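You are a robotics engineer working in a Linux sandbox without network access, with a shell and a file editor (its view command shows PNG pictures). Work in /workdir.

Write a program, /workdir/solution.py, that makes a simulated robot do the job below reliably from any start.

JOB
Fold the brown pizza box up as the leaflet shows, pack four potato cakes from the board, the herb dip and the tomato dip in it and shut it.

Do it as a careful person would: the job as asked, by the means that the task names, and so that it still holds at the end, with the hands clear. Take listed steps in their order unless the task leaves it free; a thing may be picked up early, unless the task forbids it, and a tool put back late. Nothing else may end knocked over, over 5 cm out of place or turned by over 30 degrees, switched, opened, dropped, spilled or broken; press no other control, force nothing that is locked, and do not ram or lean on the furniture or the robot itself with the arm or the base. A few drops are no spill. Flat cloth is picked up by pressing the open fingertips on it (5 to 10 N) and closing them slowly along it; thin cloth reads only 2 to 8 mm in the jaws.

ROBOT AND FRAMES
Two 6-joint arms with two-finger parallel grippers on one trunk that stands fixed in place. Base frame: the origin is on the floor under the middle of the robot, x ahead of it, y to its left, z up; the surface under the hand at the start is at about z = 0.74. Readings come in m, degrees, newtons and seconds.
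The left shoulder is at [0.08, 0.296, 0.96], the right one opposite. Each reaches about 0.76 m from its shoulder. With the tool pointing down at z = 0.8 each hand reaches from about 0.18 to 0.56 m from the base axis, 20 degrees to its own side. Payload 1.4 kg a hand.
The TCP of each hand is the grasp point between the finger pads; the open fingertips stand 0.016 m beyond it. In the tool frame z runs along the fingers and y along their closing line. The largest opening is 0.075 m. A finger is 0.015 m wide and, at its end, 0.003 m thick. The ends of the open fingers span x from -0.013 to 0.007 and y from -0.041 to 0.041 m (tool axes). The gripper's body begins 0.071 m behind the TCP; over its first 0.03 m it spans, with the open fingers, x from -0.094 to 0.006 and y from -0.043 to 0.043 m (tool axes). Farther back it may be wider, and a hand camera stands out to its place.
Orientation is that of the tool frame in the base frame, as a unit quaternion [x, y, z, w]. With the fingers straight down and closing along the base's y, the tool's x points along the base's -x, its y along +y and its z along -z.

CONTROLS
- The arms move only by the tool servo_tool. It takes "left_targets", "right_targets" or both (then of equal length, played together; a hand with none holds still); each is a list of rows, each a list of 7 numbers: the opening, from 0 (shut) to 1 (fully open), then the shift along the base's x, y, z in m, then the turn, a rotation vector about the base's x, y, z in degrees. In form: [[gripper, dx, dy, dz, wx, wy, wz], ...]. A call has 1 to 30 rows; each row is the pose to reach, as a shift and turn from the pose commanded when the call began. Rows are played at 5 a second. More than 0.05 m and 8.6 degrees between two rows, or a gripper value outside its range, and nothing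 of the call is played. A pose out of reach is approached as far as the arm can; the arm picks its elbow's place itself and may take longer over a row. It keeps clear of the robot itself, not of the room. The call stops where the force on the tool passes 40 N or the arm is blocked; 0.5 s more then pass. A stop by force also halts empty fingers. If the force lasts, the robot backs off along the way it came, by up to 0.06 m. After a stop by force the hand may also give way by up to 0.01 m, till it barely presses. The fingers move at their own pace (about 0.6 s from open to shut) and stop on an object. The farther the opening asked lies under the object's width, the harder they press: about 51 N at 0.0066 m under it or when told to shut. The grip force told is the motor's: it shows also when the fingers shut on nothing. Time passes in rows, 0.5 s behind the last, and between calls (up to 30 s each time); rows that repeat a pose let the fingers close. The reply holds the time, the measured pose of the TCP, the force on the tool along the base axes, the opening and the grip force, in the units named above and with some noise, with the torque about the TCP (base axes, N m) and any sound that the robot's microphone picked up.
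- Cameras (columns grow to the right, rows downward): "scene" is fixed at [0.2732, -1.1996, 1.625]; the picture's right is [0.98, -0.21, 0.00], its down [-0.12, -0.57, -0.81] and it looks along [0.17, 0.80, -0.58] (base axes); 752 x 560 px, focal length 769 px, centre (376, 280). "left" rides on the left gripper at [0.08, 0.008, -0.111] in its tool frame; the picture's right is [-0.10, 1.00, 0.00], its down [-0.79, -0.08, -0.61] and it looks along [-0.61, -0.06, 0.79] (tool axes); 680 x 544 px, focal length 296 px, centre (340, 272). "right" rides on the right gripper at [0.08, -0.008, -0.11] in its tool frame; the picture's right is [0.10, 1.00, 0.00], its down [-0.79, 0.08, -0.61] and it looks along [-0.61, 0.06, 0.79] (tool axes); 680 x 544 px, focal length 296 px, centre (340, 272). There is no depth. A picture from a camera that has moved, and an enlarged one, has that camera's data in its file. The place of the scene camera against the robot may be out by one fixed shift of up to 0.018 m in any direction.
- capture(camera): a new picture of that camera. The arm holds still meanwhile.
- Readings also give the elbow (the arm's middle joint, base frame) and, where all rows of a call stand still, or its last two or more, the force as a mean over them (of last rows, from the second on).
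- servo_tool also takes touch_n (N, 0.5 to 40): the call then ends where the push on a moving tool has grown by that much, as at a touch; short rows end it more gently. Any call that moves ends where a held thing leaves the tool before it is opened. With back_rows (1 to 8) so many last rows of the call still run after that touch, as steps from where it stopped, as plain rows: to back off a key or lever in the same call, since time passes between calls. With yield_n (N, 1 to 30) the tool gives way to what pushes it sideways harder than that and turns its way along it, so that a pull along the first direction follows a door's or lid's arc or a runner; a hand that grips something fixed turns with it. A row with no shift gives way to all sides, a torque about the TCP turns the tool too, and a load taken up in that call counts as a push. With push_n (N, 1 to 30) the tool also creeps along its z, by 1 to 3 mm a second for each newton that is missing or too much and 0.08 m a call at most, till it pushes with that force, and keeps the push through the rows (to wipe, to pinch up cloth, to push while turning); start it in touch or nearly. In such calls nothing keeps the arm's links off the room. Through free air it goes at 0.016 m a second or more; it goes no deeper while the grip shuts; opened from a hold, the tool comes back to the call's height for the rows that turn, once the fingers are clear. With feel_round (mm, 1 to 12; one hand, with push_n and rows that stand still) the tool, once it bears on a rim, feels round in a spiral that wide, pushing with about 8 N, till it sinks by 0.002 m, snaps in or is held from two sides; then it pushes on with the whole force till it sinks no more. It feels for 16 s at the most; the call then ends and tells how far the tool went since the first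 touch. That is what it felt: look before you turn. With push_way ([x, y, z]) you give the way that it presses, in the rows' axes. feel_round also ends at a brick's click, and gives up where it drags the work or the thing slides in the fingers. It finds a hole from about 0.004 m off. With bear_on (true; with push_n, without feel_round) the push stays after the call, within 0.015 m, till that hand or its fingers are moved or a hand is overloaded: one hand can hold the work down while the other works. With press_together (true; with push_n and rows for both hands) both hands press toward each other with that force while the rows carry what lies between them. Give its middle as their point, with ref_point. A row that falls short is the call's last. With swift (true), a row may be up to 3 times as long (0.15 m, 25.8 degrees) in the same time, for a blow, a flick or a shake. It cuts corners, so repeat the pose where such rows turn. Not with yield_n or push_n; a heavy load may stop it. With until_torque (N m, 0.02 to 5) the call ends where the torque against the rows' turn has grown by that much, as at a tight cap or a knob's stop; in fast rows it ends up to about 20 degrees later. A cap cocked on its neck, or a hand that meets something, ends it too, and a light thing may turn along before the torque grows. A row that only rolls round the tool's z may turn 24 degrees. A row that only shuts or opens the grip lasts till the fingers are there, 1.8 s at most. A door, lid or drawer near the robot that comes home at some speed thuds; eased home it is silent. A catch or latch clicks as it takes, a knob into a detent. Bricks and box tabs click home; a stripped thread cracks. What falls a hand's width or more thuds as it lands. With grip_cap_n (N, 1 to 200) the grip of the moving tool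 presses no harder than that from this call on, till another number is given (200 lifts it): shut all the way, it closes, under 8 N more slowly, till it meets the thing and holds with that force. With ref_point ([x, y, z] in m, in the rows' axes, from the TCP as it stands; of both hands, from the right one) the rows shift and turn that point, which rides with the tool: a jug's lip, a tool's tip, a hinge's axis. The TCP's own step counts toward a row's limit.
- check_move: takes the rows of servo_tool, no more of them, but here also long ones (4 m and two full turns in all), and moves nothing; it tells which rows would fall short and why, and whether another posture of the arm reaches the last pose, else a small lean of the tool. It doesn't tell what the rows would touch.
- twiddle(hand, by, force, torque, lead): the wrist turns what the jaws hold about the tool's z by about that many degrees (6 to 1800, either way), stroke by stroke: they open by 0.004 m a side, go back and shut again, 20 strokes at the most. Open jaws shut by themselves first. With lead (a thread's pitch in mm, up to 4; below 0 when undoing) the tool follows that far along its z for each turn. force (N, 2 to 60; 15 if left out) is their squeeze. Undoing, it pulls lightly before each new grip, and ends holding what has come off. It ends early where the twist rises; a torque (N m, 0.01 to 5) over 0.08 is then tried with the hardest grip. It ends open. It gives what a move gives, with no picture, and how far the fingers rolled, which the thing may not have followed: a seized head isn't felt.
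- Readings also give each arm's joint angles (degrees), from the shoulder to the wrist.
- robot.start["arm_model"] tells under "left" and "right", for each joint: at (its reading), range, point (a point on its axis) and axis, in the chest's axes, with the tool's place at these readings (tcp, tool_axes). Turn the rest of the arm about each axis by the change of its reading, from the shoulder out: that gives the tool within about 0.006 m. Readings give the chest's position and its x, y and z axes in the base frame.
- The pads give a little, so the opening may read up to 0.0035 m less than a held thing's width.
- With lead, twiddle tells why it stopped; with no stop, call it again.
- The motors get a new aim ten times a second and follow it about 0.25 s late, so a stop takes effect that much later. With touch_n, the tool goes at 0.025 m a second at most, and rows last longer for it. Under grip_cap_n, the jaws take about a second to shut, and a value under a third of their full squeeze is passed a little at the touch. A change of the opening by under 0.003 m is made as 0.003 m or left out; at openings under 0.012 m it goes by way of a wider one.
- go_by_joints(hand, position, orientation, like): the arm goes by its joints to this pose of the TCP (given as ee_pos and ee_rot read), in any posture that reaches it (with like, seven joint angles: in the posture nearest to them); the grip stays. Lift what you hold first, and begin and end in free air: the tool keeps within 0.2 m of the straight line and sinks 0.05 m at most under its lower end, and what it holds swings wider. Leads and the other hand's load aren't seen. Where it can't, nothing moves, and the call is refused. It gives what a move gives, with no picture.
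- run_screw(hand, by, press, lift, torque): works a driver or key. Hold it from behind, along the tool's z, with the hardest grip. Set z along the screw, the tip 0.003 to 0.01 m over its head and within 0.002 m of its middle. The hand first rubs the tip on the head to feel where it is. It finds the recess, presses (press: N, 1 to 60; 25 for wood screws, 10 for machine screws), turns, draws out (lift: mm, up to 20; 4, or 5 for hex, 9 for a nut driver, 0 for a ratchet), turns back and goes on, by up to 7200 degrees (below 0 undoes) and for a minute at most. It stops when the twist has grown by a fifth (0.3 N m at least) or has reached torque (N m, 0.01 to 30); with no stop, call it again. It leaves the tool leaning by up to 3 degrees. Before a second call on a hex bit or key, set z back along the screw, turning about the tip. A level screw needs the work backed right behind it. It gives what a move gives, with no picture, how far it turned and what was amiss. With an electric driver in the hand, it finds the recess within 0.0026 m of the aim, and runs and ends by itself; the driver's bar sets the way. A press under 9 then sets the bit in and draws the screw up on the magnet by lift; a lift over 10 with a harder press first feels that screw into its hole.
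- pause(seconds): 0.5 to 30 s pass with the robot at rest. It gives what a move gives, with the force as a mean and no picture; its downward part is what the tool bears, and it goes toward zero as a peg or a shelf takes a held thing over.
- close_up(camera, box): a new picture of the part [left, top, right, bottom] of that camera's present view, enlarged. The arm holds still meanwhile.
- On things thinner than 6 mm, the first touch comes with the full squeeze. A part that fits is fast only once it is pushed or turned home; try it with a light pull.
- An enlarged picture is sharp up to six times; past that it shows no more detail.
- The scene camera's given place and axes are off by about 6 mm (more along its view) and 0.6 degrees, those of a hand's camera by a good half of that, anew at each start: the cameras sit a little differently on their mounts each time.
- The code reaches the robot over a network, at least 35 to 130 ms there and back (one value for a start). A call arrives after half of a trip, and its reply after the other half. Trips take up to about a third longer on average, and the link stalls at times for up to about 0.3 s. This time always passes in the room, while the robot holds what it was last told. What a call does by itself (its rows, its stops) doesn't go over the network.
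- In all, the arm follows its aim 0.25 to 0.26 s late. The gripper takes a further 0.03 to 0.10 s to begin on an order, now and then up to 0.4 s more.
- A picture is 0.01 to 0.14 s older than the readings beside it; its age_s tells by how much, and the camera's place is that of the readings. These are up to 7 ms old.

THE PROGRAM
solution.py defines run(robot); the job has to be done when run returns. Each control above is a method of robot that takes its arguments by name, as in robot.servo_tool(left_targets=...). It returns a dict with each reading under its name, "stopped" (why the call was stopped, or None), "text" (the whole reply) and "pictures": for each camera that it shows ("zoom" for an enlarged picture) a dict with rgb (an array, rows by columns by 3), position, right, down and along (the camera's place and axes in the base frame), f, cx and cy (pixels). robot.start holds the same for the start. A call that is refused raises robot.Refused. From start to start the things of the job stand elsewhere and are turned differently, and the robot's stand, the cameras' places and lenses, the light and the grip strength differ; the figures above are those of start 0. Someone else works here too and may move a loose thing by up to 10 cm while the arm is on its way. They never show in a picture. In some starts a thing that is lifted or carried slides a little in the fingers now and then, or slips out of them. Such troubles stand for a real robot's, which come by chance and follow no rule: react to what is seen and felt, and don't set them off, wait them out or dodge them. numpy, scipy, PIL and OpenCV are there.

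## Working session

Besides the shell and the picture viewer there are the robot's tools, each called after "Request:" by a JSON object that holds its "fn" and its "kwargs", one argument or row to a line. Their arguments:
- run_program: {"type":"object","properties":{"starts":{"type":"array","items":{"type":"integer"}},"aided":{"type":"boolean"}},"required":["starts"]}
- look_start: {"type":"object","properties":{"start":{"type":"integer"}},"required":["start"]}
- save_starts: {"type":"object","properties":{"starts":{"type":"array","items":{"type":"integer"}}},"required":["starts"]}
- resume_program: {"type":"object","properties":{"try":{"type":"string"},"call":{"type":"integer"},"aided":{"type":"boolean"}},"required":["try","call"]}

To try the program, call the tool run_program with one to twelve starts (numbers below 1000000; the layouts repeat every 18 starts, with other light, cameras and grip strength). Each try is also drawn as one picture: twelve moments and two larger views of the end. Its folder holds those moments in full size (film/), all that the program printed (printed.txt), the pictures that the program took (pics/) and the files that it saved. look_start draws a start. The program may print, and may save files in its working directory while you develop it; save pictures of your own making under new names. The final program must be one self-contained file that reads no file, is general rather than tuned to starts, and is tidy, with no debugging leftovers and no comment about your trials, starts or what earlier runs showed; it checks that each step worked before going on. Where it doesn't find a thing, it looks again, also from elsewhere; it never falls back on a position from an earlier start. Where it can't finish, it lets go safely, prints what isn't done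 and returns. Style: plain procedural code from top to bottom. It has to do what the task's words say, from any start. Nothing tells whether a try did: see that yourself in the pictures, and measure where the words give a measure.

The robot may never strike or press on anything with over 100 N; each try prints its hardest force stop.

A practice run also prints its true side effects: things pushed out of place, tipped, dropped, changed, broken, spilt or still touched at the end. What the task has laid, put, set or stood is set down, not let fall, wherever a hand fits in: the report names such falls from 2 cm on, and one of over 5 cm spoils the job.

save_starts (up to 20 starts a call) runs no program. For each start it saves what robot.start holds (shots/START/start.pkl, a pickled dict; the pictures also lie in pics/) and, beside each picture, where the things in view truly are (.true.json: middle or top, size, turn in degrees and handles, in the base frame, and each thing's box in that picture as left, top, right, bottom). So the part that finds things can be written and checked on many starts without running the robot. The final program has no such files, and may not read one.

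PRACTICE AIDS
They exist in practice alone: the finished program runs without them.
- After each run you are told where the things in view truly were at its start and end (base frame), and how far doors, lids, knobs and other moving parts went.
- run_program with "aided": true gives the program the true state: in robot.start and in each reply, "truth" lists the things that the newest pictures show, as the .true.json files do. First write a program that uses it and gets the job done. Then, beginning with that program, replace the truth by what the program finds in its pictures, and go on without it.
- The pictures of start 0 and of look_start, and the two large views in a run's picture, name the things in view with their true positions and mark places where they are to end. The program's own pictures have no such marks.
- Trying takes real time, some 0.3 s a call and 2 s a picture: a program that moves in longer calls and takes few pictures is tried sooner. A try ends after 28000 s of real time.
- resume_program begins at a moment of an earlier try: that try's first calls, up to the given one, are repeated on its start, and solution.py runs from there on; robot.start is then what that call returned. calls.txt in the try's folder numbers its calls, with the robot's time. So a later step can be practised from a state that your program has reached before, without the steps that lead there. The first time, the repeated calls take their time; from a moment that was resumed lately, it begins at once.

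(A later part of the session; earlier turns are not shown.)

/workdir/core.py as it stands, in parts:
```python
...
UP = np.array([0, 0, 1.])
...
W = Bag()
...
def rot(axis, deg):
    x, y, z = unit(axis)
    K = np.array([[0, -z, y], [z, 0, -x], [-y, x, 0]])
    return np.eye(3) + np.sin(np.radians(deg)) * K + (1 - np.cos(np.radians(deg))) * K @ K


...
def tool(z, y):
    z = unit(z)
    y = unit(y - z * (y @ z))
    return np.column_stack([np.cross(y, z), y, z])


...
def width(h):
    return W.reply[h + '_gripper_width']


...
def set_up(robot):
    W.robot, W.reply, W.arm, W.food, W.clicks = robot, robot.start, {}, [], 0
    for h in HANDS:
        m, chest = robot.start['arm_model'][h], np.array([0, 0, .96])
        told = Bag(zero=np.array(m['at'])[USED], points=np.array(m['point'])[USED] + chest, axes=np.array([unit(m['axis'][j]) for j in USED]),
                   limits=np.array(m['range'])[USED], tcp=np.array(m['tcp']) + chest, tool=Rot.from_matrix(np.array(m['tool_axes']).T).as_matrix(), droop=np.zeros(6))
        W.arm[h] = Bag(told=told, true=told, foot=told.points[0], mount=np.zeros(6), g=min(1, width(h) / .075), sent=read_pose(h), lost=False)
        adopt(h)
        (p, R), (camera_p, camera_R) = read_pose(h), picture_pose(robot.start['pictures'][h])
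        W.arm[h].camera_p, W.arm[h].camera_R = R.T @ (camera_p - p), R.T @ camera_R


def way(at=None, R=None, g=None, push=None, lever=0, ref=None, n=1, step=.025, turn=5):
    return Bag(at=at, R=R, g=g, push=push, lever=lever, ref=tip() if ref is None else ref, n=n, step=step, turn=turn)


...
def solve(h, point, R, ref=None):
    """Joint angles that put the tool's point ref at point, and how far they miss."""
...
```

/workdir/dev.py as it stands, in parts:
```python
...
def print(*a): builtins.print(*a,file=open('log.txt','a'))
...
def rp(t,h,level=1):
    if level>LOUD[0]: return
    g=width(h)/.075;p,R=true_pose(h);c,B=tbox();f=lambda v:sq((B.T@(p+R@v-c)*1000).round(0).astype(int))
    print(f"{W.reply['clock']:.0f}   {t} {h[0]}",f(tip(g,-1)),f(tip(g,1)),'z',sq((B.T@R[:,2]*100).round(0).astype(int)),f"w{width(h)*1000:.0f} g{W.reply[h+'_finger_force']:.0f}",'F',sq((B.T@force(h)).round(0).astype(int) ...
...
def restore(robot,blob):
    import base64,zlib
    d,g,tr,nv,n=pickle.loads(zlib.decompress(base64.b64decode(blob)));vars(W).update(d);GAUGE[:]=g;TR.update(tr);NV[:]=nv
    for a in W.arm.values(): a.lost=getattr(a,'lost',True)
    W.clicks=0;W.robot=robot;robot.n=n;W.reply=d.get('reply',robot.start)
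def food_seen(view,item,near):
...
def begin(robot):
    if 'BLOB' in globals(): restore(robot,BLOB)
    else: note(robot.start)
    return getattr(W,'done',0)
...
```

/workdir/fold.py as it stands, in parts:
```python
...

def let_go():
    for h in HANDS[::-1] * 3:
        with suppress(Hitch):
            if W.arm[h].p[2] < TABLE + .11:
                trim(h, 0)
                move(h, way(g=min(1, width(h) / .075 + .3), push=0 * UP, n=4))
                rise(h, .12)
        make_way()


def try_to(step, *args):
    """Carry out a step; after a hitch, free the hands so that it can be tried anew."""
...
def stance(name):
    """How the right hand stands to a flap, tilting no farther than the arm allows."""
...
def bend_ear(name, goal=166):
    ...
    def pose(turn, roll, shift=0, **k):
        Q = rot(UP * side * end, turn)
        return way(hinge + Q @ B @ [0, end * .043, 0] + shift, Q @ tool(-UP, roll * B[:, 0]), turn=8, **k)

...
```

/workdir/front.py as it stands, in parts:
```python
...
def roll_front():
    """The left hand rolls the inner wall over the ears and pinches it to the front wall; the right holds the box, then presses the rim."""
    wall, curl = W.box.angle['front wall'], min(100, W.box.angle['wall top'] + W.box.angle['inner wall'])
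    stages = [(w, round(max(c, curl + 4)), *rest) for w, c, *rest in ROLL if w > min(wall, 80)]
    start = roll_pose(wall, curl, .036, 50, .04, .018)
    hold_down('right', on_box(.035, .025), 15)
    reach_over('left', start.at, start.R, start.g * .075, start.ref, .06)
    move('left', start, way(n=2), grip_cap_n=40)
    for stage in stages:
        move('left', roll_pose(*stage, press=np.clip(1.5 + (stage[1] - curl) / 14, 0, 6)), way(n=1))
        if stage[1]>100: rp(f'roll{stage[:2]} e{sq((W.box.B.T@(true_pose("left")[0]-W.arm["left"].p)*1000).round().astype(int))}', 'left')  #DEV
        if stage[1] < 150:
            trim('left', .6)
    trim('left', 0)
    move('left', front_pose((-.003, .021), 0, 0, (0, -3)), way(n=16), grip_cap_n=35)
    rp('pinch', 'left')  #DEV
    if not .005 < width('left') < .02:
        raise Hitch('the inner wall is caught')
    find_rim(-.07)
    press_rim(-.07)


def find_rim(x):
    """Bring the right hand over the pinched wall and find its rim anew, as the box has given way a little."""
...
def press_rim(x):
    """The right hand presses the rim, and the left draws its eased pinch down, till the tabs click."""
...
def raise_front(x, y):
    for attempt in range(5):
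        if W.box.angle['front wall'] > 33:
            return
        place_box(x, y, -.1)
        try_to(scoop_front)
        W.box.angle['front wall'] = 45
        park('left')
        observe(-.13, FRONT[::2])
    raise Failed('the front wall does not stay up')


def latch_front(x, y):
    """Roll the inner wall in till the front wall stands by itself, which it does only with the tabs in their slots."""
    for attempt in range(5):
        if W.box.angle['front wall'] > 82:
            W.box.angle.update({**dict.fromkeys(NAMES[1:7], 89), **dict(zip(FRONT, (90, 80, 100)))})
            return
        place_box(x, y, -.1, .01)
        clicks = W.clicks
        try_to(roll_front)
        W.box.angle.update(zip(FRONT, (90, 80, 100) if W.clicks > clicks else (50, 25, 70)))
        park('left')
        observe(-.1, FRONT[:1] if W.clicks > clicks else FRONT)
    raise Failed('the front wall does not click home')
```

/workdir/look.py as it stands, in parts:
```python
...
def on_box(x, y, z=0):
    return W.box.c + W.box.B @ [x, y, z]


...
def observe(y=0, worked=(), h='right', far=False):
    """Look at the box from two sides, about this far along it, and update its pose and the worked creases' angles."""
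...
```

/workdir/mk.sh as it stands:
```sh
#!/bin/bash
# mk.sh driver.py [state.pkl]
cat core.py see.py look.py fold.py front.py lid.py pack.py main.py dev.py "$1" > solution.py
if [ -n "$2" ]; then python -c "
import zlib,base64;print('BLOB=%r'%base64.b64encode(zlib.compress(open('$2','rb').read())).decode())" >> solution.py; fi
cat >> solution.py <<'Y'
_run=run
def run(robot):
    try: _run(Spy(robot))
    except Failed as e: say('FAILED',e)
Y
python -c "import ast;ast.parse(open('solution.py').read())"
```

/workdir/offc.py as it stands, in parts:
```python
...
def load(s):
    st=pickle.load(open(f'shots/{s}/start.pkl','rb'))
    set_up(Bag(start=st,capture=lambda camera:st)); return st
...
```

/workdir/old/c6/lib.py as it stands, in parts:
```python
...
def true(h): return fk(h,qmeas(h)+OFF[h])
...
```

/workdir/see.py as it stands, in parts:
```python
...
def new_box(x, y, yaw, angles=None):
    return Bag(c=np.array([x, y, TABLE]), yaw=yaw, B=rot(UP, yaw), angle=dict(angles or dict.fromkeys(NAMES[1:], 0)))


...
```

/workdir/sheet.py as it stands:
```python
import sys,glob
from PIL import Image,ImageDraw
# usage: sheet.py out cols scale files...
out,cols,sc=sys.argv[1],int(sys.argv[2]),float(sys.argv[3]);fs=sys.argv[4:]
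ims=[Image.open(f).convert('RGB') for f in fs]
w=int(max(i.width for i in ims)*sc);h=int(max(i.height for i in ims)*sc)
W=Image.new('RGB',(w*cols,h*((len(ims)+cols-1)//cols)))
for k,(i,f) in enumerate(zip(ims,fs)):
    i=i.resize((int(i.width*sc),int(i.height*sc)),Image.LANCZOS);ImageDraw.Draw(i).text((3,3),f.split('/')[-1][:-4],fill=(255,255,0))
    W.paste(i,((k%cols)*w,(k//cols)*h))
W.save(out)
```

Request:
{"fn": "resume_program", "kwargs": {
  "try": "105_start3",
  "call": 636,
  "aided": true
}}

```text
start 3: the program ran to its end; ended at 924 s after 14 calls; force stops 1, the hardest at 40 N; side effects: none; picture: runs/106_start3/film.png
truly, at the start (base frame, m): brown pizza box middle [0.457, -0.194, 0.741], turned 170.0 degrees; potato cake middle [0.482, 0.121, 0.758], turned -156.0 degrees; brown pizza box inside top [0.457, -0.195, 0.743], turned 170.0 degrees; potato cake middle [0.421, 0.182, 0.758], turned 134.0 degrees; potato cake middle [0.485, 0.241, 0.758], turned -86.0 degrees; potato cake middle [0.546, 0.181, 0.758], turned -16.0 degrees; herb dip middle [0.55, 0.305, 0.761], turned -46.0 degrees; tomato dip middle [0.609, 0.243, 0.761], turned -46.0 degrees; brown pizza box right front ear middle [0.359, -0.047, 0.741], turned to -0.0 degrees (shut 90.0, open 0.0); brown pizza box right side middle [0.337, -0.173, 0.741], turned to 0.0 degrees (shut 90.0, open 0.0); brown pizza box front wall middle [0.479, -0.068, 0.741], turned to -0.0 degrees (shut 90.0, open 0.0); brown pizza box wall top middle [0.484, -0.04, 0.741], turned to -0.0 degrees (shut 90.0, open 0.0); board middle [0.516, 0.213, 0.744], turned -46.0 degrees; brown pizza box inner wall middle [0.489, -0.012, 0.741], turned to 0.0 degrees (shut 90.0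, open 0.0); brown pizza box right back ear middle [0.315, -0.298, 0.741], turned to 0.0 degrees (shut 90.0, open 0.0); brown pizza box back wall middle [0.436, -0.319, 0.741], turned to -0.0 degrees (shut 90.0, open 0.0)
truly, at the end (base frame, m): brown pizza box middle [0.383, -0.201, 0.742], turned -179.0 degrees; potato cake middle [0.482, 0.121, 0.758], turned -156.0 degrees; brown pizza box inside top [0.383, -0.203, 0.743], turned -179.0 degrees; potato cake middle [0.421, 0.182, 0.758], turned 134.0 degrees; potato cake middle [0.485, 0.241, 0.758], turned -86.0 degrees; potato cake middle [0.546, 0.181, 0.758], turned -16.0 degrees; herb dip middle [0.55, 0.305, 0.761], turned -46.0 degrees; tomato dip middle [0.609, 0.243, 0.761], turned -46.0 degrees; brown pizza box right front ear middle [0.314, -0.104, 0.768], turned to 89.6 degrees (shut 90.0, open 0.0); brown pizza box inner wall middle [0.382, -0.106, 0.769], turned to 99.2 degrees (shut 90.0, open 0.0); brown pizza box front wall middle [0.382, -0.099, 0.767], turned to 89.5 degrees (shut 90.0, open 0.0); brown pizza box wall top middle [0.382, -0.103, 0.793], turned to 79.9 degrees (shut 90.0, open 0.0); brown pizza box left side middle [0.48, -0.2, 0.767], turned to 88.9 degrees (shut 90.0, open 0.0); brown pizza box right side middle [0.286, -0.203, 0.767], turned to 88.9 degrees (shut 90.0, open 0.0); brown pizza box left back ear middle [0.453, -0.3, 0.768], turned to 87.6 degrees (shut 90.0, open 0.0); brown pizza box left front ear middle [0.449, -0.102, 0.768], turned to 89.6 degrees (shut 90.0, open 0.0)
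truly, parts that move: brown pizza box right front ear turns from 90 (shut) to 0 (open) degrees: -0 at the start, -1.1 to 164.7 on the way, 89.6 at the end; brown pizza box right side turns from 90 (shut) to 0 (open) degrees: 0 at the start, 0 to 128.2 on the way, 88.9 at the end; brown pizza box front wall turns from 90 (shut) to 0 (open) degrees: -0 at the start, -1 to 90.6 on the way, 89.5 at the end; brown pizza box wall top turns from 90 (shut) to 0 (open) degrees: -0 at the start, -0 to 81.3 on the way, 79.9 at the end; brown pizza box inner wall turns from 90 (shut) to 0 (open) degrees: 0 at the start, -0.4 to 121.8 on the way, 99.2 at the end; brown pizza box right back ear turns from 90 (shut) to 0 (open) degrees: 0 at the start, -0.9 to 165.3 on the way, 89.3 at the end; brown pizza box back wall turns from 90 (shut) to 0 (open) degrees: -0 at the start, -0.4 to 0.2 on the way, 0.1 at the end; brown pizza box right lid wing turns from 90 (shut) to 0 (open) degrees: 0 at the start, 0 to 0.1 on the way, 0.1 at the end
```

```bash
cd /workdir && cat runs/106*/log.txt | cut -c1-170
```

```text
911   eased l 53,-96,27 53,-105,27 z -39,-1,-92 w9 g17 F 0,1,6 b 0,1 fw=90 iw=120 wt=59
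914   p15 r -66,-97,57 -66,-97,57 z 1,-25,-97 w0 g41 F 0,0,18 b 0,1 fw=90 iw=120 wt=60
916   press20 r -66,-96,56 -66,-96,56 z 1,-25,-97 w0 g41 F 0,0,23 b 0,1 fw=90 iw=119 wt=61
916   press20 l 54,-96,26 54,-104,26 z -39,-1,-92 w9 g18 F -1,2,12 b 0,1 fw=90 iw=119 wt=61
917 EXTRA ['heard: click, click']
917   press25 r -63,-94,51 -63,-94,51 z 2,-24,-97 w0 g41 F -1,0,27 b 0,1 fw=90 iw=99 wt=81
917   press25 l 55,-96,23 54,-105,23 z -39,-1,-92 w9 g17 F 0,1,15 b 0,1 fw=90 iw=99 wt=81
924   end l 53,-62,25 53,-137,25 z -39,0,-92 w75 g0 F 1,-2,2 b 0,1 fw=90 iw=99 wt=80
```

```bash
cd /workdir && python - <<'P'
import pickle,glob,re
for f in sorted(glob.glob('runs/105_start15/st*.pkl'),key=lambda s:int(re.findall(r'/st(\d+)',s)[0])):
    n=int(re.findall(r'/st(\d+)',f)[0])
    if n<1030: continue
    d=pickle.load(open(f,'rb'))[0]
    print(n,round(d['reply']['clock']),[(*[round(x*1000) for x in t['centre']],t['tilt'],*[k for k in t if k not in('name','centre','size','yaw','tilt','foot_top_z','box','pixels')]) for t in d['last_truth'] if 'cake' in t['name']])
P
tail -12 runs/105_start15/log.txt | cut -c1-150; ls runs/105_start15/film; cat runs/105_start15/printed.txt
```

```text
1039 1539 [(496, 166, 758, 0), (419, 125, 758, 0)]
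1041 1544 [(496, 166, 758, 0), (419, 125, 758, 0)]
1047 1549 [(496, 166, 758, 0), (419, 125, 758, 0)]
1056 1561 [(496, 166, 758, 0), (453, 241, 758, 0), (419, 125, 758, 0), (375, 199, 758, 0)]
1072 1577 [(496, 166, 758, 0), (419, 125, 758, 0)]
1081 1585 [(496, 166, 758, 0), (453, 241, 758, 0), (419, 125, 758, 0), (375, 199, 758, 0)]
1092 1600 [(496, 166, 758, 0), (419, 125, 758, 0)]
1110 1628 [(351, -143, 827, 2), (419, 125, 758, 0), (496, 166, 758, 0)]
1128 1654 [(351, -143, 752, 0), (419, 125, 758, 0), (496, 166, 758, 0)]
1146 1678 [(351, -143, 752, 0), (347, -89, 828, 0), (419, 125, 758, 0), (496, 166, 758, 0)]
1164 1703 [(351, -143, 752, 0), (347, -90, 753, 0), (421, -33, 820, 4), (496, 166, 758, 0)]
1182 1728 [(352, -143, 752, 0), (347, -90, 753, 0), (419, -32, 753, 0), (345, -34, 828, 0)]
1195 1744 [(352, -143, 752, 0), (347, -90, 753, 0), (419, -32, 753, 0), (347, -35, 753, 0)]
1201 1753 [(352, -143, 752, 0), (347, -90, 753, 0), (419, -32, 753, 0), (347, -35, 753, 0)]
1236 1805 [(420, -13, 753, 0), (348, -20, 753, 0)]
1628 see1110 @393,-174,182 d1,-93,0.9 43/65 | 
1654 see1128 @389,-82,182 d-3,-1,0.6 101/106 | 
1678 see1146 @390,32,179 d-2,114,-2.1 21/68 | 
1703 see1164 @390,-83,181 d-2,-1,0.4 148/172 | 
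1728 see1182 @389,-83,182 d-3,-1,0.7 111/151 | 
1744 see1195 @390,-81,182 d-2,1,0.7 292/367 bw=30 l=1 | 
stock 1 c42,-49:83 c-29,-51:81 c43,6:79 c41,58:69 h-33,3:83 t-33,60:72
MARK packing 1201 1753
1783 EXTRA ['stopped in row 4 (left hand): the held thing left the tool; the commanded pose is now the measured one']
1805 see1236 @393,-65,185 d-3,0,0.1 446/522 bw=90 l=91 | bw=89 fw=90 llw=90 l=93 lf=87
MARK shutting the box 1236 1805
The box is folded, packed and shut.
00_0s.png
01_46s.png
02_106s.png
03_176s.png
04_283s.png
05_439s.png
06_608s.png
07_792s.png
08_979s.png
09_1205s.png
10_1487s.png
11_1815s.png
food 79; up 429; in 529; wall 681; wings 988; lid 1041; packing 1201; box 1236; 
```

```bash
cd /workdir && printf 'def run(robot):\n    pass\n' > solution.py
```

```text
(no output)
```

Request:
{"fn": "resume_program", "kwargs": {
  "try": "105_start15",
  "call": 1201
}}

```text
start 15: the program ran to its end; ended at 1753 s after 0 calls; force stops 1, the hardest at 40 N; side effects: potato cake broken; picture: runs/107_start15/film.png
truly, at the start (base frame, m): brown pizza box middle [0.441, -0.233, 0.741], turned 154.0 degrees; potato cake middle [0.496, 0.166, 0.758], turned -61.0 degrees; brown pizza box inside top [0.441, -0.234, 0.743], turned 154.0 degrees; potato cake middle [0.453, 0.241, 0.758], turned 9.0 degrees; potato cake middle [0.419, 0.125, 0.758], turned 79.0 degrees; potato cake middle [0.375, 0.199, 0.758], turned 149.0 degrees; herb dip middle [0.34, 0.08, 0.761], turned 119.0 degrees; tomato dip middle [0.298, 0.156, 0.761], turned 119.0 degrees; brown pizza box right front ear middle [0.389, -0.064, 0.741], turned to -0.0 degrees (shut 90.0, open 0.0); brown pizza box right side middle [0.332, -0.178, 0.741], turned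 to 0.0 degrees (shut 90.0, open 0.0); brown pizza box front wall middle [0.498, -0.119, 0.741], turned to -0.0 degrees (shut 90.0, open 0.0); brown pizza box wall top middle [0.511, -0.093, 0.741], turned to -0.0 degrees (shut 90.0, open 0.0); brown pizza box right back ear middle [0.276, -0.292, 0.741], turned to 0.0 degrees (shut 90.0, open 0.0); brown pizza box inner wall middle [0.523, -0.068, 0.741], turned to 0.0 degrees (shut 90.0, open 0.0); board middle [0.396, 0.161, 0.744], turned 119.0 degrees; brown pizza box back wall middle [0.385, -0.347, 0.741], turned to -0.0 degrees (shut 90.0, open 0.0)
truly, at the end (base frame, m): brown pizza box middle [0.391, -0.085, 0.741], turned -179.0 degrees; potato cake middle [0.352, -0.143, 0.752], turned 97.0 degrees; brown pizza box inside top [0.391, -0.087, 0.743], turned -179.0 degrees; potato cake middle [0.347, -0.09, 0.753], turned -55.0 degrees; potato cake middle [0.419, -0.032, 0.753], turned 34.0 degrees; potato cake middle [0.347, -0.035, 0.753], turned -116.0 degrees; herb dip middle [0.425, -0.086, 0.756], turned 84.0 degrees; tomato dip middle [0.426, -0.143, 0.756], turned 77.0 degrees; brown pizza box wall top middle [0.389, 0.014, 0.793], turned to 80.9 degrees (shut 90.0, open 0.0); brown pizza box right side middle [0.294, -0.087, 0.767], turned to 90.0 degrees (shut 90.0, open 0.0); brown pizza box inner wall middle [0.389, 0.01, 0.768], turned to 98.2 degrees (shut 90.0, open 0.0); brown pizza box front wall middle [0.389, 0.017, 0.767], turned to 89.5 degrees (shut 90.0, open 0.0); brown pizza box left side middle [0.488, -0.083, 0.767], turned to 88.8 degrees (shut 90.0, open 0.0); brown pizza box right back ear middle [0.325, -0.185, 0.767], turned to 89.4 degrees (shut 90.0, open 0.0); brown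 pizza box left back ear middle [0.462, -0.183, 0.768], turned to 86.7 degrees (shut 90.0, open 0.0); brown pizza box back wall middle [0.394, -0.208, 0.755], turned to 31.5 degrees (shut 90.0, open 0.0)
truly, parts that move: brown pizza box right front ear turns from 90 (shut) to 0 (open) degrees: -0 at the start, -0.7 to 165.1 on the way, 89.6 at the end; brown pizza box right side turns from 90 (shut) to 0 (open) degrees: 0 at the start, 0 to 94.5 on the way, 90 at the end; brown pizza box front wall turns from 90 (shut) to 0 (open) degrees: -0 at the start, -1 to 91.1 on the way, 89.5 at the end; brown pizza box wall top turns from 90 (shut) to 0 (open) degrees: -0 at the start, -0 to 82.6 on the way, 80.9 at the end; brown pizza box right back ear turns from 90 (shut) to 0 (open) degrees: 0 at the start, -0.5 to 164.9 on the way, 89.4 at the end; brown pizza box inner wall turns from 90 (shut) to 0 (open) degrees: 0 at the start, 0 to 121.2 on the way, 98.2 at the end; brown pizza box back wall turns from 90 (shut) to 0 (open) degrees: -0 at the start, -0.8 to 90.5 on the way, 31.5 at the end; brown pizza box lid flap turns from 90 (shut) to 0 (open) degrees: 0 at the start, -0.1 to 134.7 on the way, 69.2 at the end
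```

Request:
{"fn": "resume_program", "kwargs": {
  "try": "105_start15",
  "call": 1092
}}

```text
start 15: the program ran to its end; ended at 1601 s after 0 calls; force stops 1, the hardest at 40 N; side effects: tomato dip is still touched; picture: runs/108_start15/film.png
truly, at the start (base frame, m): brown pizza box middle [0.441, -0.233, 0.741], turned 154.0 degrees; potato cake middle [0.496, 0.166, 0.758], turned -61.0 degrees; brown pizza box inside top [0.441, -0.234, 0.743], turned 154.0 degrees; potato cake middle [0.453, 0.241, 0.758], turned 9.0 degrees; potato cake middle [0.419, 0.125, 0.758], turned 79.0 degrees; potato cake middle [0.375, 0.199, 0.758], turned 149.0 degrees; herb dip middle [0.34, 0.08, 0.761], turned 119.0 degrees; tomato dip middle [0.298, 0.156, 0.761], turned 119.0 degrees; brown pizza box right front ear middle [0.389, -0.064, 0.741], turned to -0.0 degrees (shut 90.0, open 0.0); brown pizza box right side middle [0.332, -0.178, 0.741], turned to 0.0 degrees (shut 90.0, open 0.0); brown pizza box front wall middle [0.498, -0.119, 0.741], turned to -0.0 degrees (shut 90.0, open 0.0); brown pizza box wall top middle [0.511, -0.093, 0.741], turned to -0.0 degrees (shut 90.0, open 0.0); brown pizza box right back ear middle [0.276, -0.292, 0.741], turned to 0.0 degrees (shut 90.0, open 0.0); brown pizza box inner wall middle [0.523, -0.068, 0.741], turned to 0.0 degrees (shut 90.0, open 0.0); board middle [0.396, 0.161, 0.744], turned 119.0 degrees; brown pizza box back wall middle [0.385, -0.347, 0.741], turned to -0.0 degrees (shut 90.0, open 0.0)
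truly, at the end (base frame, m): brown pizza box middle [0.391, -0.085, 0.741], turned -179.0 degrees; brown pizza box inside top [0.391, -0.087, 0.743], turned -179.0 degrees; potato cake middle [0.419, 0.125, 0.758], turned 79.0 degrees; herb dip middle [0.34, 0.08, 0.761], turned 119.0 degrees; tomato dip middle [0.422, -0.143, 0.831], turned 77.0 degrees; brown pizza box left back ear middle [0.462, -0.183, 0.768], turned to 86.7 degrees (shut 90.0, open 0.0); brown pizza box left side middle [0.488, -0.083, 0.767], turned to 88.8 degrees (shut 90.0, open 0.0); brown pizza box back wall middle [0.394, -0.208, 0.755], turned to 31.5 degrees (shut 90.0, open 0.0); brown pizza box right back ear middle [0.325, -0.185, 0.767], turned to 89.4 degrees (shut 90.0, open 0.0); brown pizza box right side middle [0.294, -0.087, 0.767], turned to 90.0 degrees (shut 90.0, open 0.0); brown pizza box wall top middle [0.389, 0.014, 0.793], turned to 80.9 degrees (shut 90.0, open 0.0); brown pizza box inner wall middle [0.389, 0.01, 0.768], turned to 98.2 degrees (shut 90.0, open 0.0); brown pizza box front wall middle [0.389, 0.017, 0.767], turned to 89.5 degrees (shut 90.0, open 0.0); brown pizza box lid middle [0.396, -0.313, 0.818], turned to -0.7 degrees (shut 90.0, open 0.0); brown pizza box left lid wing middle [0.488, -0.304, 0.837], turned to 90.6 degrees (shut 90.0, open 0.0); brown pizza box right lid wing middle [0.304, -0.308, 0.837], turned to 90.6 degrees (shut 90.0, open 0.0)
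truly, parts that move: brown pizza box right front ear turns from 90 (shut) to 0 (open) degrees: -0 at the start, -0.7 to 165.1 on the way, 89.6 at the end; brown pizza box right side turns from 90 (shut) to 0 (open) degrees: 0 at the start, 0 to 94.5 on the way, 90 at the end; brown pizza box front wall turns from 90 (shut) to 0 (open) degrees: -0 at the start, -1 to 91.1 on the way, 89.5 at the end; brown pizza box wall top turns from 90 (shut) to 0 (open) degrees: -0 at the start, -0 to 82.6 on the way, 80.9 at the end; brown pizza box right back ear turns from 90 (shut) to 0 (open) degrees: 0 at the start, -0.5 to 164.9 on the way, 89.4 at the end; brown pizza box inner wall turns from 90 (shut) to 0 (open) degrees: 0 at the start, 0 to 121.2 on the way, 98.2 at the end; brown pizza box back wall turns from 90 (shut) to 0 (open) degrees: -0 at the start, -0.8 to 90.5 on the way, 31.5 at the end; brown pizza box lid flap turns from 90 (shut) to 0 (open) degrees: 0 at the start, -0.1 to 134.7 on the way, 69.2 at the end
```

```bash
cd /workdir && ls runs/105_start15/food* | tr '\n' ' '; python sheet.py v/a.png 2 0.7 runs/105_start15/food1062.jpg runs/105_start15/food108[0-9].jpg
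```

```text
runs/105_start15/food1059.jpg runs/105_start15/food1062.jpg runs/105_start15/food1084.jpg runs/105_start15/food1087.jpg runs/105_start15/food1099.jpg runs/105_start15/food1102.jpg runs/105_start15/food1105.jpg runs/105_start15/food1117.jpg runs/105_start15/food1120.jpg runs/105_start15/food1123.jpg runs/105_start15/food1135.jpg runs/105_start15/food1138.jpg runs/105_start15/food1141.jpg runs/105_start15/food1153.jpg runs/105_start15/food1156.jpg runs/105_start15/food1159.jpg runs/105_start15/food1171.jpg runs/105_start15/food1174.jpg runs/105_start15/food1177.jpg runs/105_start15/food1189.jpg 
```

View /workdir/v/a.png

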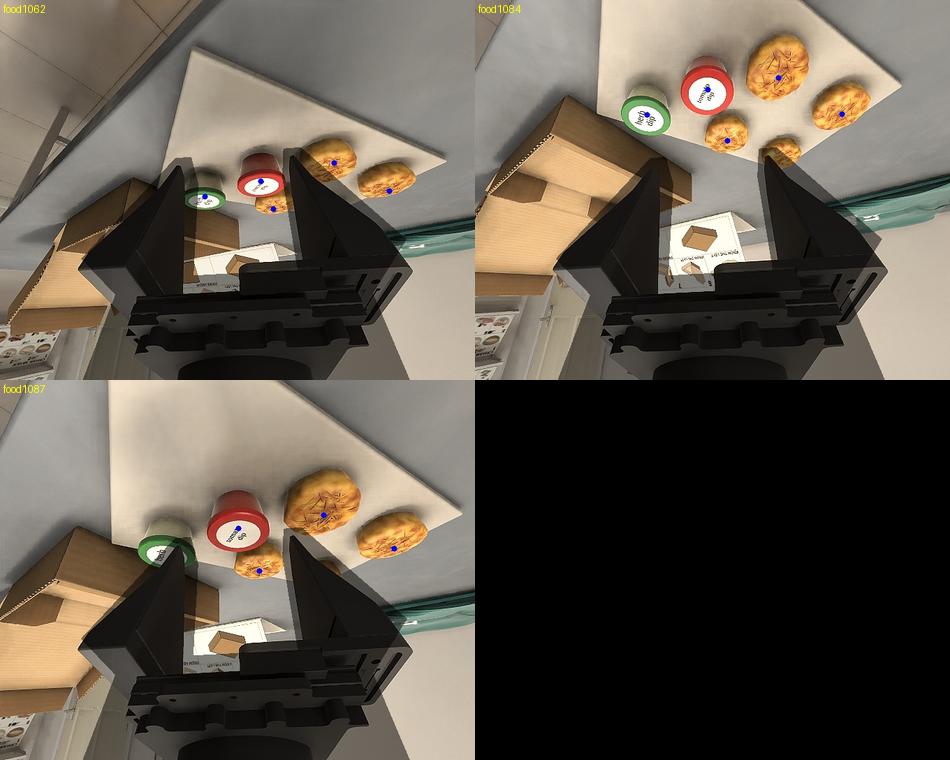

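Request:
{"fn": "resume_program", "kwargs": {
  "try": "105_start15",
  "call": 1146
}}

```text
start 15: the program ran to its end; ended at 1678 s after 0 calls; force stops 0; side effects: potato cake is still touched; picture: runs/109_start15/film.png
truly, at the start (base frame, m): brown pizza box middle [0.441, -0.233, 0.741], turned 154.0 degrees; potato cake middle [0.496, 0.166, 0.758], turned -61.0 degrees; brown pizza box inside top [0.441, -0.234, 0.743], turned 154.0 degrees; potato cake middle [0.453, 0.241, 0.758], turned 9.0 degrees; potato cake middle [0.419, 0.125, 0.758], turned 79.0 degrees; potato cake middle [0.375, 0.199, 0.758], turned 149.0 degrees; herb dip middle [0.34, 0.08, 0.761], turned 119.0 degrees; tomato dip middle [0.298, 0.156, 0.761], turned 119.0 degrees; brown pizza box right front ear middle [0.389, -0.064, 0.741], turned to -0.0 degrees (shut 90.0, open 0.0); brown pizza box right side middle [0.332, -0.178, 0.741], turned to 0.0 degrees (shut 90.0, open 0.0); brown pizza box front wall middle [0.498, -0.119, 0.741], turned to -0.0 degrees (shut 90.0, open 0.0); brown pizza box wall top middle [0.511, -0.093, 0.741], turned to -0.0 degrees (shut 90.0, open 0.0); brown pizza box right back ear middle [0.276, -0.292, 0.741], turned to 0.0 degrees (shut 90.0, open 0.0); brown pizza box inner wall middle [0.523, -0.068, 0.741], turned to 0.0 degrees (shut 90.0, open 0.0); board middle [0.396, 0.161, 0.744], turned 119.0 degrees; brown pizza box back wall middle [0.385, -0.347, 0.741], turned to -0.0 degrees (shut 90.0, open 0.0)
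truly, at the end (base frame, m): brown pizza box middle [0.391, -0.085, 0.741], turned -179.0 degrees; potato cake middle [0.352, -0.145, 0.752], turned 97.0 degrees; brown pizza box inside top [0.391, -0.087, 0.743], turned -179.0 degrees; potato cake middle [0.347, -0.09, 0.828], turned -56.0 degrees; potato cake middle [0.419, 0.125, 0.758], turned 79.0 degrees; herb dip middle [0.425, -0.086, 0.756], turned 87.0 degrees; tomato dip middle [0.426, -0.143, 0.756], turned 77.0 degrees; brown pizza box right side middle [0.294, -0.087, 0.767], turned to 90.0 degrees (shut 90.0, open 0.0); brown pizza box wall top middle [0.389, 0.014, 0.793], turned to 80.9 degrees (shut 90.0, open 0.0); brown pizza box right back ear middle [0.325, -0.185, 0.767], turned to 89.4 degrees (shut 90.0, open 0.0); brown pizza box inner wall middle [0.389, 0.01, 0.768], turned to 98.2 degrees (shut 90.0, open 0.0); brown pizza box front wall middle [0.389, 0.017, 0.767], turned to 89.5 degrees (shut 90.0, open 0.0); brown pizza box back wall middle [0.394, -0.208, 0.755], turned to 31.5 degrees (shut 90.0, open 0.0); brown pizza box left side middle [0.488, -0.083, 0.767], turned to 88.8 degrees (shut 90.0, open 0.0); brown pizza box left back ear middle [0.462, -0.183, 0.768], turned to 86.7 degrees (shut 90.0, open 0.0); brown pizza box right lid wing middle [0.304, -0.308, 0.837], turned to 90.6 degrees (shut 90.0, open 0.0)
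truly, parts that move: brown pizza box right front ear turns from 90 (shut) to 0 (open) degrees: -0 at the start, -0 to -0 on the way, -0 at the end; brown pizza box right side turns from 90 (shut) to 0 (open) degrees: 0 at the start, 0 to 90 on the way, 90 at the end; brown pizza box front wall turns from 90 (shut) to 0 (open) degrees: -0 at the start, -0 to 89.5 on the way, 89.5 at the end; brown pizza box wall top turns from 90 (shut) to 0 (open) degrees: -0 at the start, -0 to 80.9 on the way, 80.9 at the end; brown pizza box right back ear turns from 90 (shut) to 0 (open) degrees: 0 at the start, 0 to 89.4 on the way, 89.4 at the end; brown pizza box inner wall turns from 90 (shut) to 0 (open) degrees: 0 at the start, 0 to 98.2 on the way, 98.2 at the end; brown pizza box back wall turns from 90 (shut) to 0 (open) degrees: -0 at the start, -0 to 31.5 on the way, 31.5 at the end; brown pizza box left back ear turns from 90 (shut) to 0 (open) degrees: 86.7 at the start, 86.7 to 86.7 on the way, 86.7 at the end
```

```bash
cd /workdir && python - <<'P'
import pickle
for n in (1092,1110,1128,1146,1164,1182):
    d=pickle.load(open(f'runs/105_start15/st{n}.pkl','rb'))[0];r=d['reply']
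    print(n,r['left_gripper_width'],r['left_finger_force'],r['left_ee_pos'],r['left_joint angles'])
P
sed -n '1146,1182p' runs/105_start15/calls.txt | grep servo | tr '\n' ' '
```

```text
1092 0.0445 2.3 [0.4148, -0.1399, 0.8433] [49.0, 56.5, 0.0, 54.3, 41.4, 78.3, -17.6]
1110 0.0411 3.9 [0.3413, -0.1434, 0.8467] [56.6, 55.1, 0.0, 54.0, 51.9, 83.6, -11.9]
1128 0.0445 4.8 [0.4157, -0.0871, 0.8438] [46.2, 56.1, 0.0, 52.5, 53.4, 80.7, -21.6]
1146 0.0411 3.4 [0.3417, -0.0915, 0.8429] [53.6, 49.6, 0.0, 64.3, 53.1, 84.2, -15.2]
1164 0.0418 2.8 [0.4158, -0.0338, 0.8447] [42.8, 51.6, 0.0, 60.1, 56.3, 82.5, -25.7]
1182 0.0354 6.9 [0.3401, -0.0363, 0.8425] [49.7, 38.9, 0.0, 83.0, 45.4, 83.7, -19.2]
1148 1682.5 s servo_tool 1150 1684.2 s servo_tool 1152 1687.8 s servo_tool 1155 1690.6 s servo_tool 1158 1692.6 s servo_tool 1161 1699.2 s servo_tool 1163 1703.2 s servo_tool 1166 1705.7 s servo_tool 1168 1707.4 s servo_tool 1170 1711.1 s servo_tool 1173 1714.5 s servo_tool 1176 1716.5 s servo_tool 1179 1723.2 s servo_tool 1181 1727.6 s servo_tool 
```

```bash
cd /workdir && python - <<'P'
import pickle,glob,re
for r in sorted(glob.glob('runs/09[0-9]*')+glob.glob('runs/10[0-5]*')):
    o=[]
    for f in sorted(glob.glob(r+'/st*.pkl'),key=lambda s:int(re.findall(r'/st(\d+)',s)[0])):
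        try: d=pickle.load(open(f,'rb'))[0];rp=d['reply']
        except Exception as e: continue
        if .03<rp['left_gripper_width']<.056 and d['arm']['left'].g==0:
            held=[t for t in d['last_truth'] if ('cake' in t['name'] or 'dip' in t['name']) and t['centre'][2]>.79]
            o.append(f"{held[0]['name'][0] if held else '?'}{rp['left_gripper_width']*1000:.1f}/{rp['left_finger_force']}"+(f"z{(held[0]['centre'][2]-rp['left_ee_pos'][2])*1000:.0f}t{held[0]['tilt']}" if held else ''))
    if o: print(r[5:],*o)
import json
print({(t['name'],tuple(t['size'])) for f in glob.glob('shots/*/pics/*scene*.true.json') for t in (lambda j:j if isinstance(j,list) else j.get('things',[]))(json.load(open(f))) if 'cake' in t['name'] or 'dip' in t['name']})
P
```

```text
093_start11 t44.8/6.7z-1t7 h44.8/4.7z-7t6 p43.7/2.8z-4t5 p42.3/3.5z-10t5 p42.3/3.7z-14t6 p43.4/2.8z-10t0 p42.7/2.5z-10t12 p43.4/2.7z-10t12
097_start1 p43.3/2.3z-17t2 p42.2/3.0z-19t3 p42.2/3.5z-16t3 p42.2/3.1z-16t0 h44.8/6.7z-16t11 t44.8/4.6z-16t11
101_start8 p43.4/2.4z-15t2 p43.2/2.4z-16t3 p40.8/5.0z-15t3 p39.4/5.7z-14t0 h45.1/6.8z-15t9 t44.9/6.3z-14t2
101_start9 p41.2/5.2z-22t3 p43.6/2.4z-22t3 p40.8/4.1z-21t3 p43.6/2.7z-18t2 h44.8/8.0z-19t8 t44.8/7.4z-22t10
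105_start13 p42.2/3.4z-2t3 p42.0/2.3z-7t3 p43.0/3.0z-8t3 p41.2/4.0z-13t1 h44.8/6.7z-8t10 t45.2/2.7z-6t10
105_start15 t44.5/2.3z-12t3 p41.1/3.9z-20t2 h44.5/4.8z-12t4 p41.1/3.4z-15t0 p41.8/2.8z-25t4 p35.4/6.9z-15t0
105_start6 p39.5/6.8z-13t2 p42.4/3.7z-12t3 p42.4/3.2z-12t2 p41.9/3.2z-12t0 h45.0/6.8z-14t6 t44.7/3.5z-14t8
{('tomato dip', (0.046, 0.046, 0.026)), ('potato cake', (0.05, 0.05, 0.021)), ('herb dip', (0.046, 0.046, 0.026))}
```

```bash
cd /workdir && python - <<'P'
def sub(f,a,b):
    s=open(f).read();assert s.count(a)==1,(f,a,s.count(a));open(f,'w').write(s.replace(a,b))
# front
sub('front.py',"    find_rim(-.07)\n    press_rim(-.07)\n","    find_rim(-.078)\n    press_rim(-.078)\n")
sub('front.py',"        if W.box.angle['front wall'] > 33:\n","        if W.box.angle['front wall'] > 34 - 2 * attempt:\n")
sub('front.py',"""(90, 80, 100)))})
            return
""","""(90, 80, 100)))})
            W.latched = True
            return
""")
sub('core.py',"W.robot, W.reply, W.arm, W.food, W.clicks = robot, robot.start, {}, [], 0","W.robot, W.reply, W.arm, W.food, W.clicks, W.latched = robot, robot.start, {}, [], 0, False")
sub('fold.py',"""def let_go():
    for h""","""def let_go():
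    \"\"\"Open and lift the hands; the left opens wide while the front wall is loose, since that springs after the fingers.\"\"\"
    for h""")
sub('fold.py',"way(g=min(1, width(h) / .075 + .3), push","way(g=min(1, width(h) / .075 + (.3 if W.latched or h == 'right' else 1)), push")
sub('dev.py',"    W.clicks=0;","    W.latched=d.get('latched',W.box.angle['front wall']>82);W.clicks=0;")
# ear
sub('fold.py',"Q @ tool(-UP, roll * B[:, 0]), turn=8, **k)","rot(UP * side * end, max(turn, 8)) @ tool(-UP, roll * B[:, 0]), turn=8, **k)")
P
grep -n "MARK\|see" runs/105_start13/log.txt | sed -n 1,14p | cut -c1-110; cat > e13.py <<'P'
HIDE+=['ear','side']
LOUD[0]=1
def run(robot):
    begin(robot)
    for k in range(2):
        s=stance('inner wall');print('tilt',s.tilt,'roll',s.roll,'radial',round(s.radial,2),'q',W.arm['right'].q)
        try_to(lift_stroke,s,s.tilt);rp('end','right')
        W.box.angle['inner wall']+=15;observe(-.19,['inner wall'])
P
```

```text
6:MARK finding the box and the food 79 108
7:134 see95 @451,-259,184 d3,1,0.8 94/94 | 
8:153 see109 @427,-277,185 d3,-2,0.5 170/172 | 
9:178 see125 @427,-277,185 d2,0,0.8 167/169 iw=0 | 
10:204 see141 @428,-279,185 d2,-1,-0.1 165/168 iw=1 | 
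11:230 see157 @430,-278,185 d2,0,0.2 168/170 iw=2 | 
12:254 see171 @424,-279,182 d2,-1,-0.0 182/184 | 
13:280 see187 @424,-280,182 d2,0,0.2 167/168 iw=1 | 
14:305 see203 @425,-283,182 d3,0,0.4 167/168 iw=3 | 
15:331 see219 @426,-283,183 d3,0,0.6 167/168 iw=2 | 
16:356 see235 @427,-291,182 d1,0,0.5 161/164 iw=16 | 
17:382 see251 @428,-298,182 d3,1,0.5 163/164 iw=30 | 
18:400 see265 @425,-286,183 d1,-2,0.6 236/256 | 
19:431 see283 @431,-285,183 d2,0,0.7 236/259 ns=16 | rs=16
```

```bash
cd /workdir && python - <<'P'
exec(open('offc.py').read());load(0)
print(W.arm['right'].told.limits.tolist())
for name in ('far front ear','far back ear','near front ear','near back ear'):
  for (x,y,yaw) in ((.385,-.28,181),(.37,-.265,185),(.40,-.265,177),(.40,-.34,185),(.37,-.34,177)):
    if 'near' in name: x+=.02
    W.box=new_box(x,y,yaw);B=W.box.B
    side,end=(1 if 'near' in name else -1),(1 if 'back' in name else -1);hinge=on_box(side*.0965,end*.0985,.036)
    o=[]
    for roll in (1,-1):
        r=[]
        for turn in (0,83,166):
            Q=rot(UP*side*end,turn);at=hinge+Q@B@[0,end*.043,0]
            q,m=solve('right',at,Q@tool(-UP,roll*B[:,0]));r.append(f'{q[5]:.0f}'+('!' if m>.0005 else ''))
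        o.append(','.join(r))
    print(name,(round(x,3),y,yaw),o)
P
```

```text
[[-148.0, 173.0], [-88.0, 118.0], [2.0, 175.0], [-88.0, 88.0], [2.0, 178.0], [-118.0, 118.0]]
far front ear (0.385, -0.28, 181) ['-65,-118!,108', '105,22,-61']
far front ear (0.37, -0.265, 185) ['-65,-118!,107', '104,22,-61']
far front ear (0.4, -0.265, 177) ['-61,-118!,113', '109,26,-57']
far front ear (0.4, -0.34, 185) ['-75,-118!,96', '94,11,-72']
far front ear (0.37, -0.34, 177) ['-68,-118!,103', '100,17,-65']
far back ear (0.385, -0.28, 181) ['-101,-18,65', '68,118!,-104']
far back ear (0.37, -0.265, 185) ['-102,-19,63', '66,118!,-105']
far back ear (0.4, -0.265, 177) ['-96,-13,70', '73,118!,-99']
far back ear (0.4, -0.34, 185) ['-111,-28,55', '59,118!,-115']
far back ear (0.37, -0.34, 177) ['-107,-24,59', '63,118!,-110']
near front ear (0.405, -0.28, 181) ['-51,13,82', '114,-118!,-79']
near front ear (0.39, -0.265, 185) ['-51,13,81', '114,-118!,-80']
near front ear (0.42, -0.265, 177) ['-47,18,90', '118!,-118!,-74']
near front ear (0.42, -0.34, 185) ['-66,-1,64', '96,118!,-98']
near front ear (0.39, -0.34, 177) ['-55,8,74', '108,-118!,-86']
near back ear (0.405, -0.28, 181) ['-109,118!,85', '55,-9,-76']
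near back ear (0.39, -0.265, 185) ['-111,118!,82', '53,-11,-78']
near back ear (0.42, -0.265, 177) ['-99,118!,94', '63,-2,-68']
near back ear (0.42, -0.34, 185) ['-118!,118!,71', '45,-21,-93']
near back ear (0.39, -0.34, 177) ['-117,118!,77', '48,-15,-84']
```

```bash
cd /workdir && sed -i 's/max(turn, 8)) @ tool/max(turn, 5)) @ tool/' fold.py && ./mk.sh e13.py runs/105_start13/st109.pkl
```

```text
(no output)
```

Request:
{"fn": "resume_program", "kwargs": {
  "try": "105_start13",
  "call": 109,
  "aided": true
}}

```text
start 13: the program ran to its end; ended at 204 s after 32 calls; force stops 0; side effects: none; picture: runs/110_start13/film.png
truly, at the start (base frame, m): brown pizza box middle [0.512, -0.174, 0.741], turned 177.0 degrees; potato cake middle [0.431, 0.198, 0.758], turned 97.0 degrees; brown pizza box inside top [0.512, -0.176, 0.743], turned 177.0 degrees; potato cake middle [0.517, 0.208, 0.758], turned -123.0 degrees; potato cake middle [0.531, 0.123, 0.758], turned -53.0 degrees; potato cake middle [0.444, 0.113, 0.758], turned 167.0 degrees; herb dip middle [0.607, 0.221, 0.761], turned -83.0 degrees; tomato dip middle [0.618, 0.136, 0.761], turned -83.0 degrees; brown pizza box right side middle [0.39, -0.167, 0.741], turned to 0.0 degrees (shut 90.0, open 0.0); brown pizza box right front ear middle [0.398, -0.04, 0.741], turned to -0.0 degrees (shut 90.0, open 0.0); brown pizza box right back ear middle [0.383, -0.293, 0.741], turned to 0.0 degrees (shut 90.0, open 0.0); brown pizza box front wall middle [0.52, -0.047, 0.741], turned to -0.0 degrees (shut 90.0, open 0.0); brown pizza box wall top middle [0.521, -0.018, 0.741], turned to -0.0 degrees (shut 90.0, open 0.0); brown pizza box inner wall middle [0.523, 0.01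, 0.741], turned to 0.0 degrees (shut 90.0, open 0.0); brown pizza box back wall middle [0.504, -0.301, 0.741], turned to -0.0 degrees (shut 90.0, open 0.0); brown pizza box right lid wing middle [0.385, -0.42, 0.741], turned to 0.0 degrees (shut 90.0, open 0.0)
truly, at the end (base frame, m): brown pizza box middle [0.435, -0.273, 0.742], turned -174.0 degrees; potato cake middle [0.431, 0.198, 0.758], turned 97.0 degrees; brown pizza box inside top [0.435, -0.275, 0.743], turned -174.0 degrees; potato cake middle [0.517, 0.208, 0.758], turned -123.0 degrees; potato cake middle [0.531, 0.123, 0.758], turned -53.0 degrees; potato cake middle [0.444, 0.113, 0.758], turned 167.0 degrees; herb dip middle [0.607, 0.221, 0.761], turned -83.0 degrees; tomato dip middle [0.618, 0.136, 0.761], turned -83.0 degrees; brown pizza box inner wall middle [0.416, -0.09, 0.746], turned to 7.1 degrees (shut 90.0, open 0.0); brown pizza box wall top middle [0.419, -0.118, 0.742], turned to 3.9 degrees (shut 90.0, open 0.0); brown pizza box front wall middle [0.422, -0.147, 0.742], turned to -0.9 degrees (shut 90.0, open 0.0); brown pizza box right front ear middle [0.3, -0.16, 0.742], turned to -0.0 degrees (shut 90.0, open 0.0); brown pizza box left front ear middle [0.543, -0.134, 0.742], turned to 0.1 degrees (shut 90.0, open 0.0); brown pizza box right side middle [0.314, -0.286, 0.742], turned to 0.1 degrees (shut 90.0, open 0.0); brown pizza box left side middle [0.557, -0.26, 0.742], turned to 0.2 degrees (shut 90.0, open 0.0); brown pizza box back wall middle [0.449, -0.4, 0.742], turned to 0.1 degrees (shut 90.0, open 0.0)
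truly, parts that move: brown pizza box right side turns from 90 (shut) to 0 (open) degrees: 0 at the start, 0 to 0.1 on the way, 0.1 at the end; brown pizza box right front ear turns from 90 (shut) to 0 (open) degrees: -0 at the start, -0 to 0.1 on the way, -0 at the end; brown pizza box right back ear turns from 90 (shut) to 0 (open) degrees: 0 at the start, 0 to 0.1 on the way, 0.1 at the end; brown pizza box front wall turns from 90 (shut) to 0 (open) degrees: -0 at the start, -1.4 to 0.1 on the way, -0.9 at the end; brown pizza box wall top turns from 90 (shut) to 0 (open) degrees: -0 at the start, -0 to 3.9 on the way, 3.9 at the end; brown pizza box inner wall turns from 90 (shut) to 0 (open) degrees: 0 at the start, -1 to 7.1 on the way, 7.1 at the end; brown pizza box back wall turns from 90 (shut) to 0 (open) degrees: -0 at the start, -0 to 0.1 on the way, 0.1 at the end; brown pizza box right lid wing turns from 90 (shut) to 0 (open) degrees: 0 at the start, 0 to 0 on the way, 0 at the end
```

```bash
cd /workdir && cat runs/110*/log.txt | cut -c1-170; grep -h "^cal r" runs/105*/log.txt
```

```text
tilt 48 roll 1 radial 0.38 q [ 32.237  34.177  80.923  61.646  88.469 -59.526]
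162   close48 r 1,-146,-1 1,-206,-3 z 0,4,-100 w61 g13 F -2,-6,21 b 3,-6 
167   rot r 1,-151,2 2,-166,17 z 0,-71,-70 w22 g0 F 1,-2,12 b 2,-2 wt=4
171   end r -3,-154,23 -2,-228,21 z -1,2,-100 w74 g0 F 5,4,1 b 2,-2 wt=4
179 see125 @427,-276,185 d2,-1,0.6 168/171 iw=2 | wt=4
tilt 48 roll 1 radial 0.39 q [ 33.226  32.498  83.581  60.661  88.454 -62.071]
188   close48 r 2,-146,-1 2,-206,-3 z 0,4,-100 w60 g12 F -3,-5,22 b 2,-7 wt=4
193   rot r 2,-159,2 2,-181,25 z 1,-72,-69 w32 g0 F 1,-1,14 b 1,8 iw=7
197   end r -1,-162,23 0,-236,22 z -1,2,-100 w74 g0 F 7,4,1 b 1,8 iw=7 wt=4
204 see141 @429,-285,185 d3,0,0.6 161/164 iw=11 | iw=7 wt=4
cal r [-1.4  0.9  0.5  4.6 -0.1 -3.7] [ 7.  1. -1.] [ 0.3 -0.9] [ 0.8 -1.6  3.8] 17 1.6
cal r [-1.2  0.8  1.2  2.1  1.2 -0.5] [10.  1.  2.] [ 0.2 -0.9] [0.5 2.  3.3] 17 2.3
cal r [ 0.6  0.7  0.1 -1.4  0.5  0.7] [-3.  1.  3.] [ 0.3 -0.5] [1.9 1.4 1. ] 18 2.0
cal r [-0.7  1.1  0.5  0.9  0.2 -0.2] [5. 0. 2.] [ 0.3 -1. ] [ 3.7 -1.1 -6.2] 18 1.6
cal r [-1.6  0.4  0.2  5.1  1.3 -1.8] [12.  0. -2.] [-0.  -0.3] [-1.9  0.7  3.7] 17 1.7
cal r [-0.1  0.5  0.1 -1.6 -0.5 -0.6] [-0. -2.  3.] [ 0.2 -0.3] [-4.8  0.9  4.6] 18 1.8
cal r [-0.4  0.6  0.9 -1.8  2.2  0. ] [2. 1. 4.] [ 0.4 -0.6] [ 0.9 -1.2  0. ] 19 1.9
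cal r [-0.4  0.2  0.4  2.6  2.9 -0. ] [4. 0. 1.] [ 0.5 -0. ] [ 0.6  0.2 -2.1] 18 1.7
```

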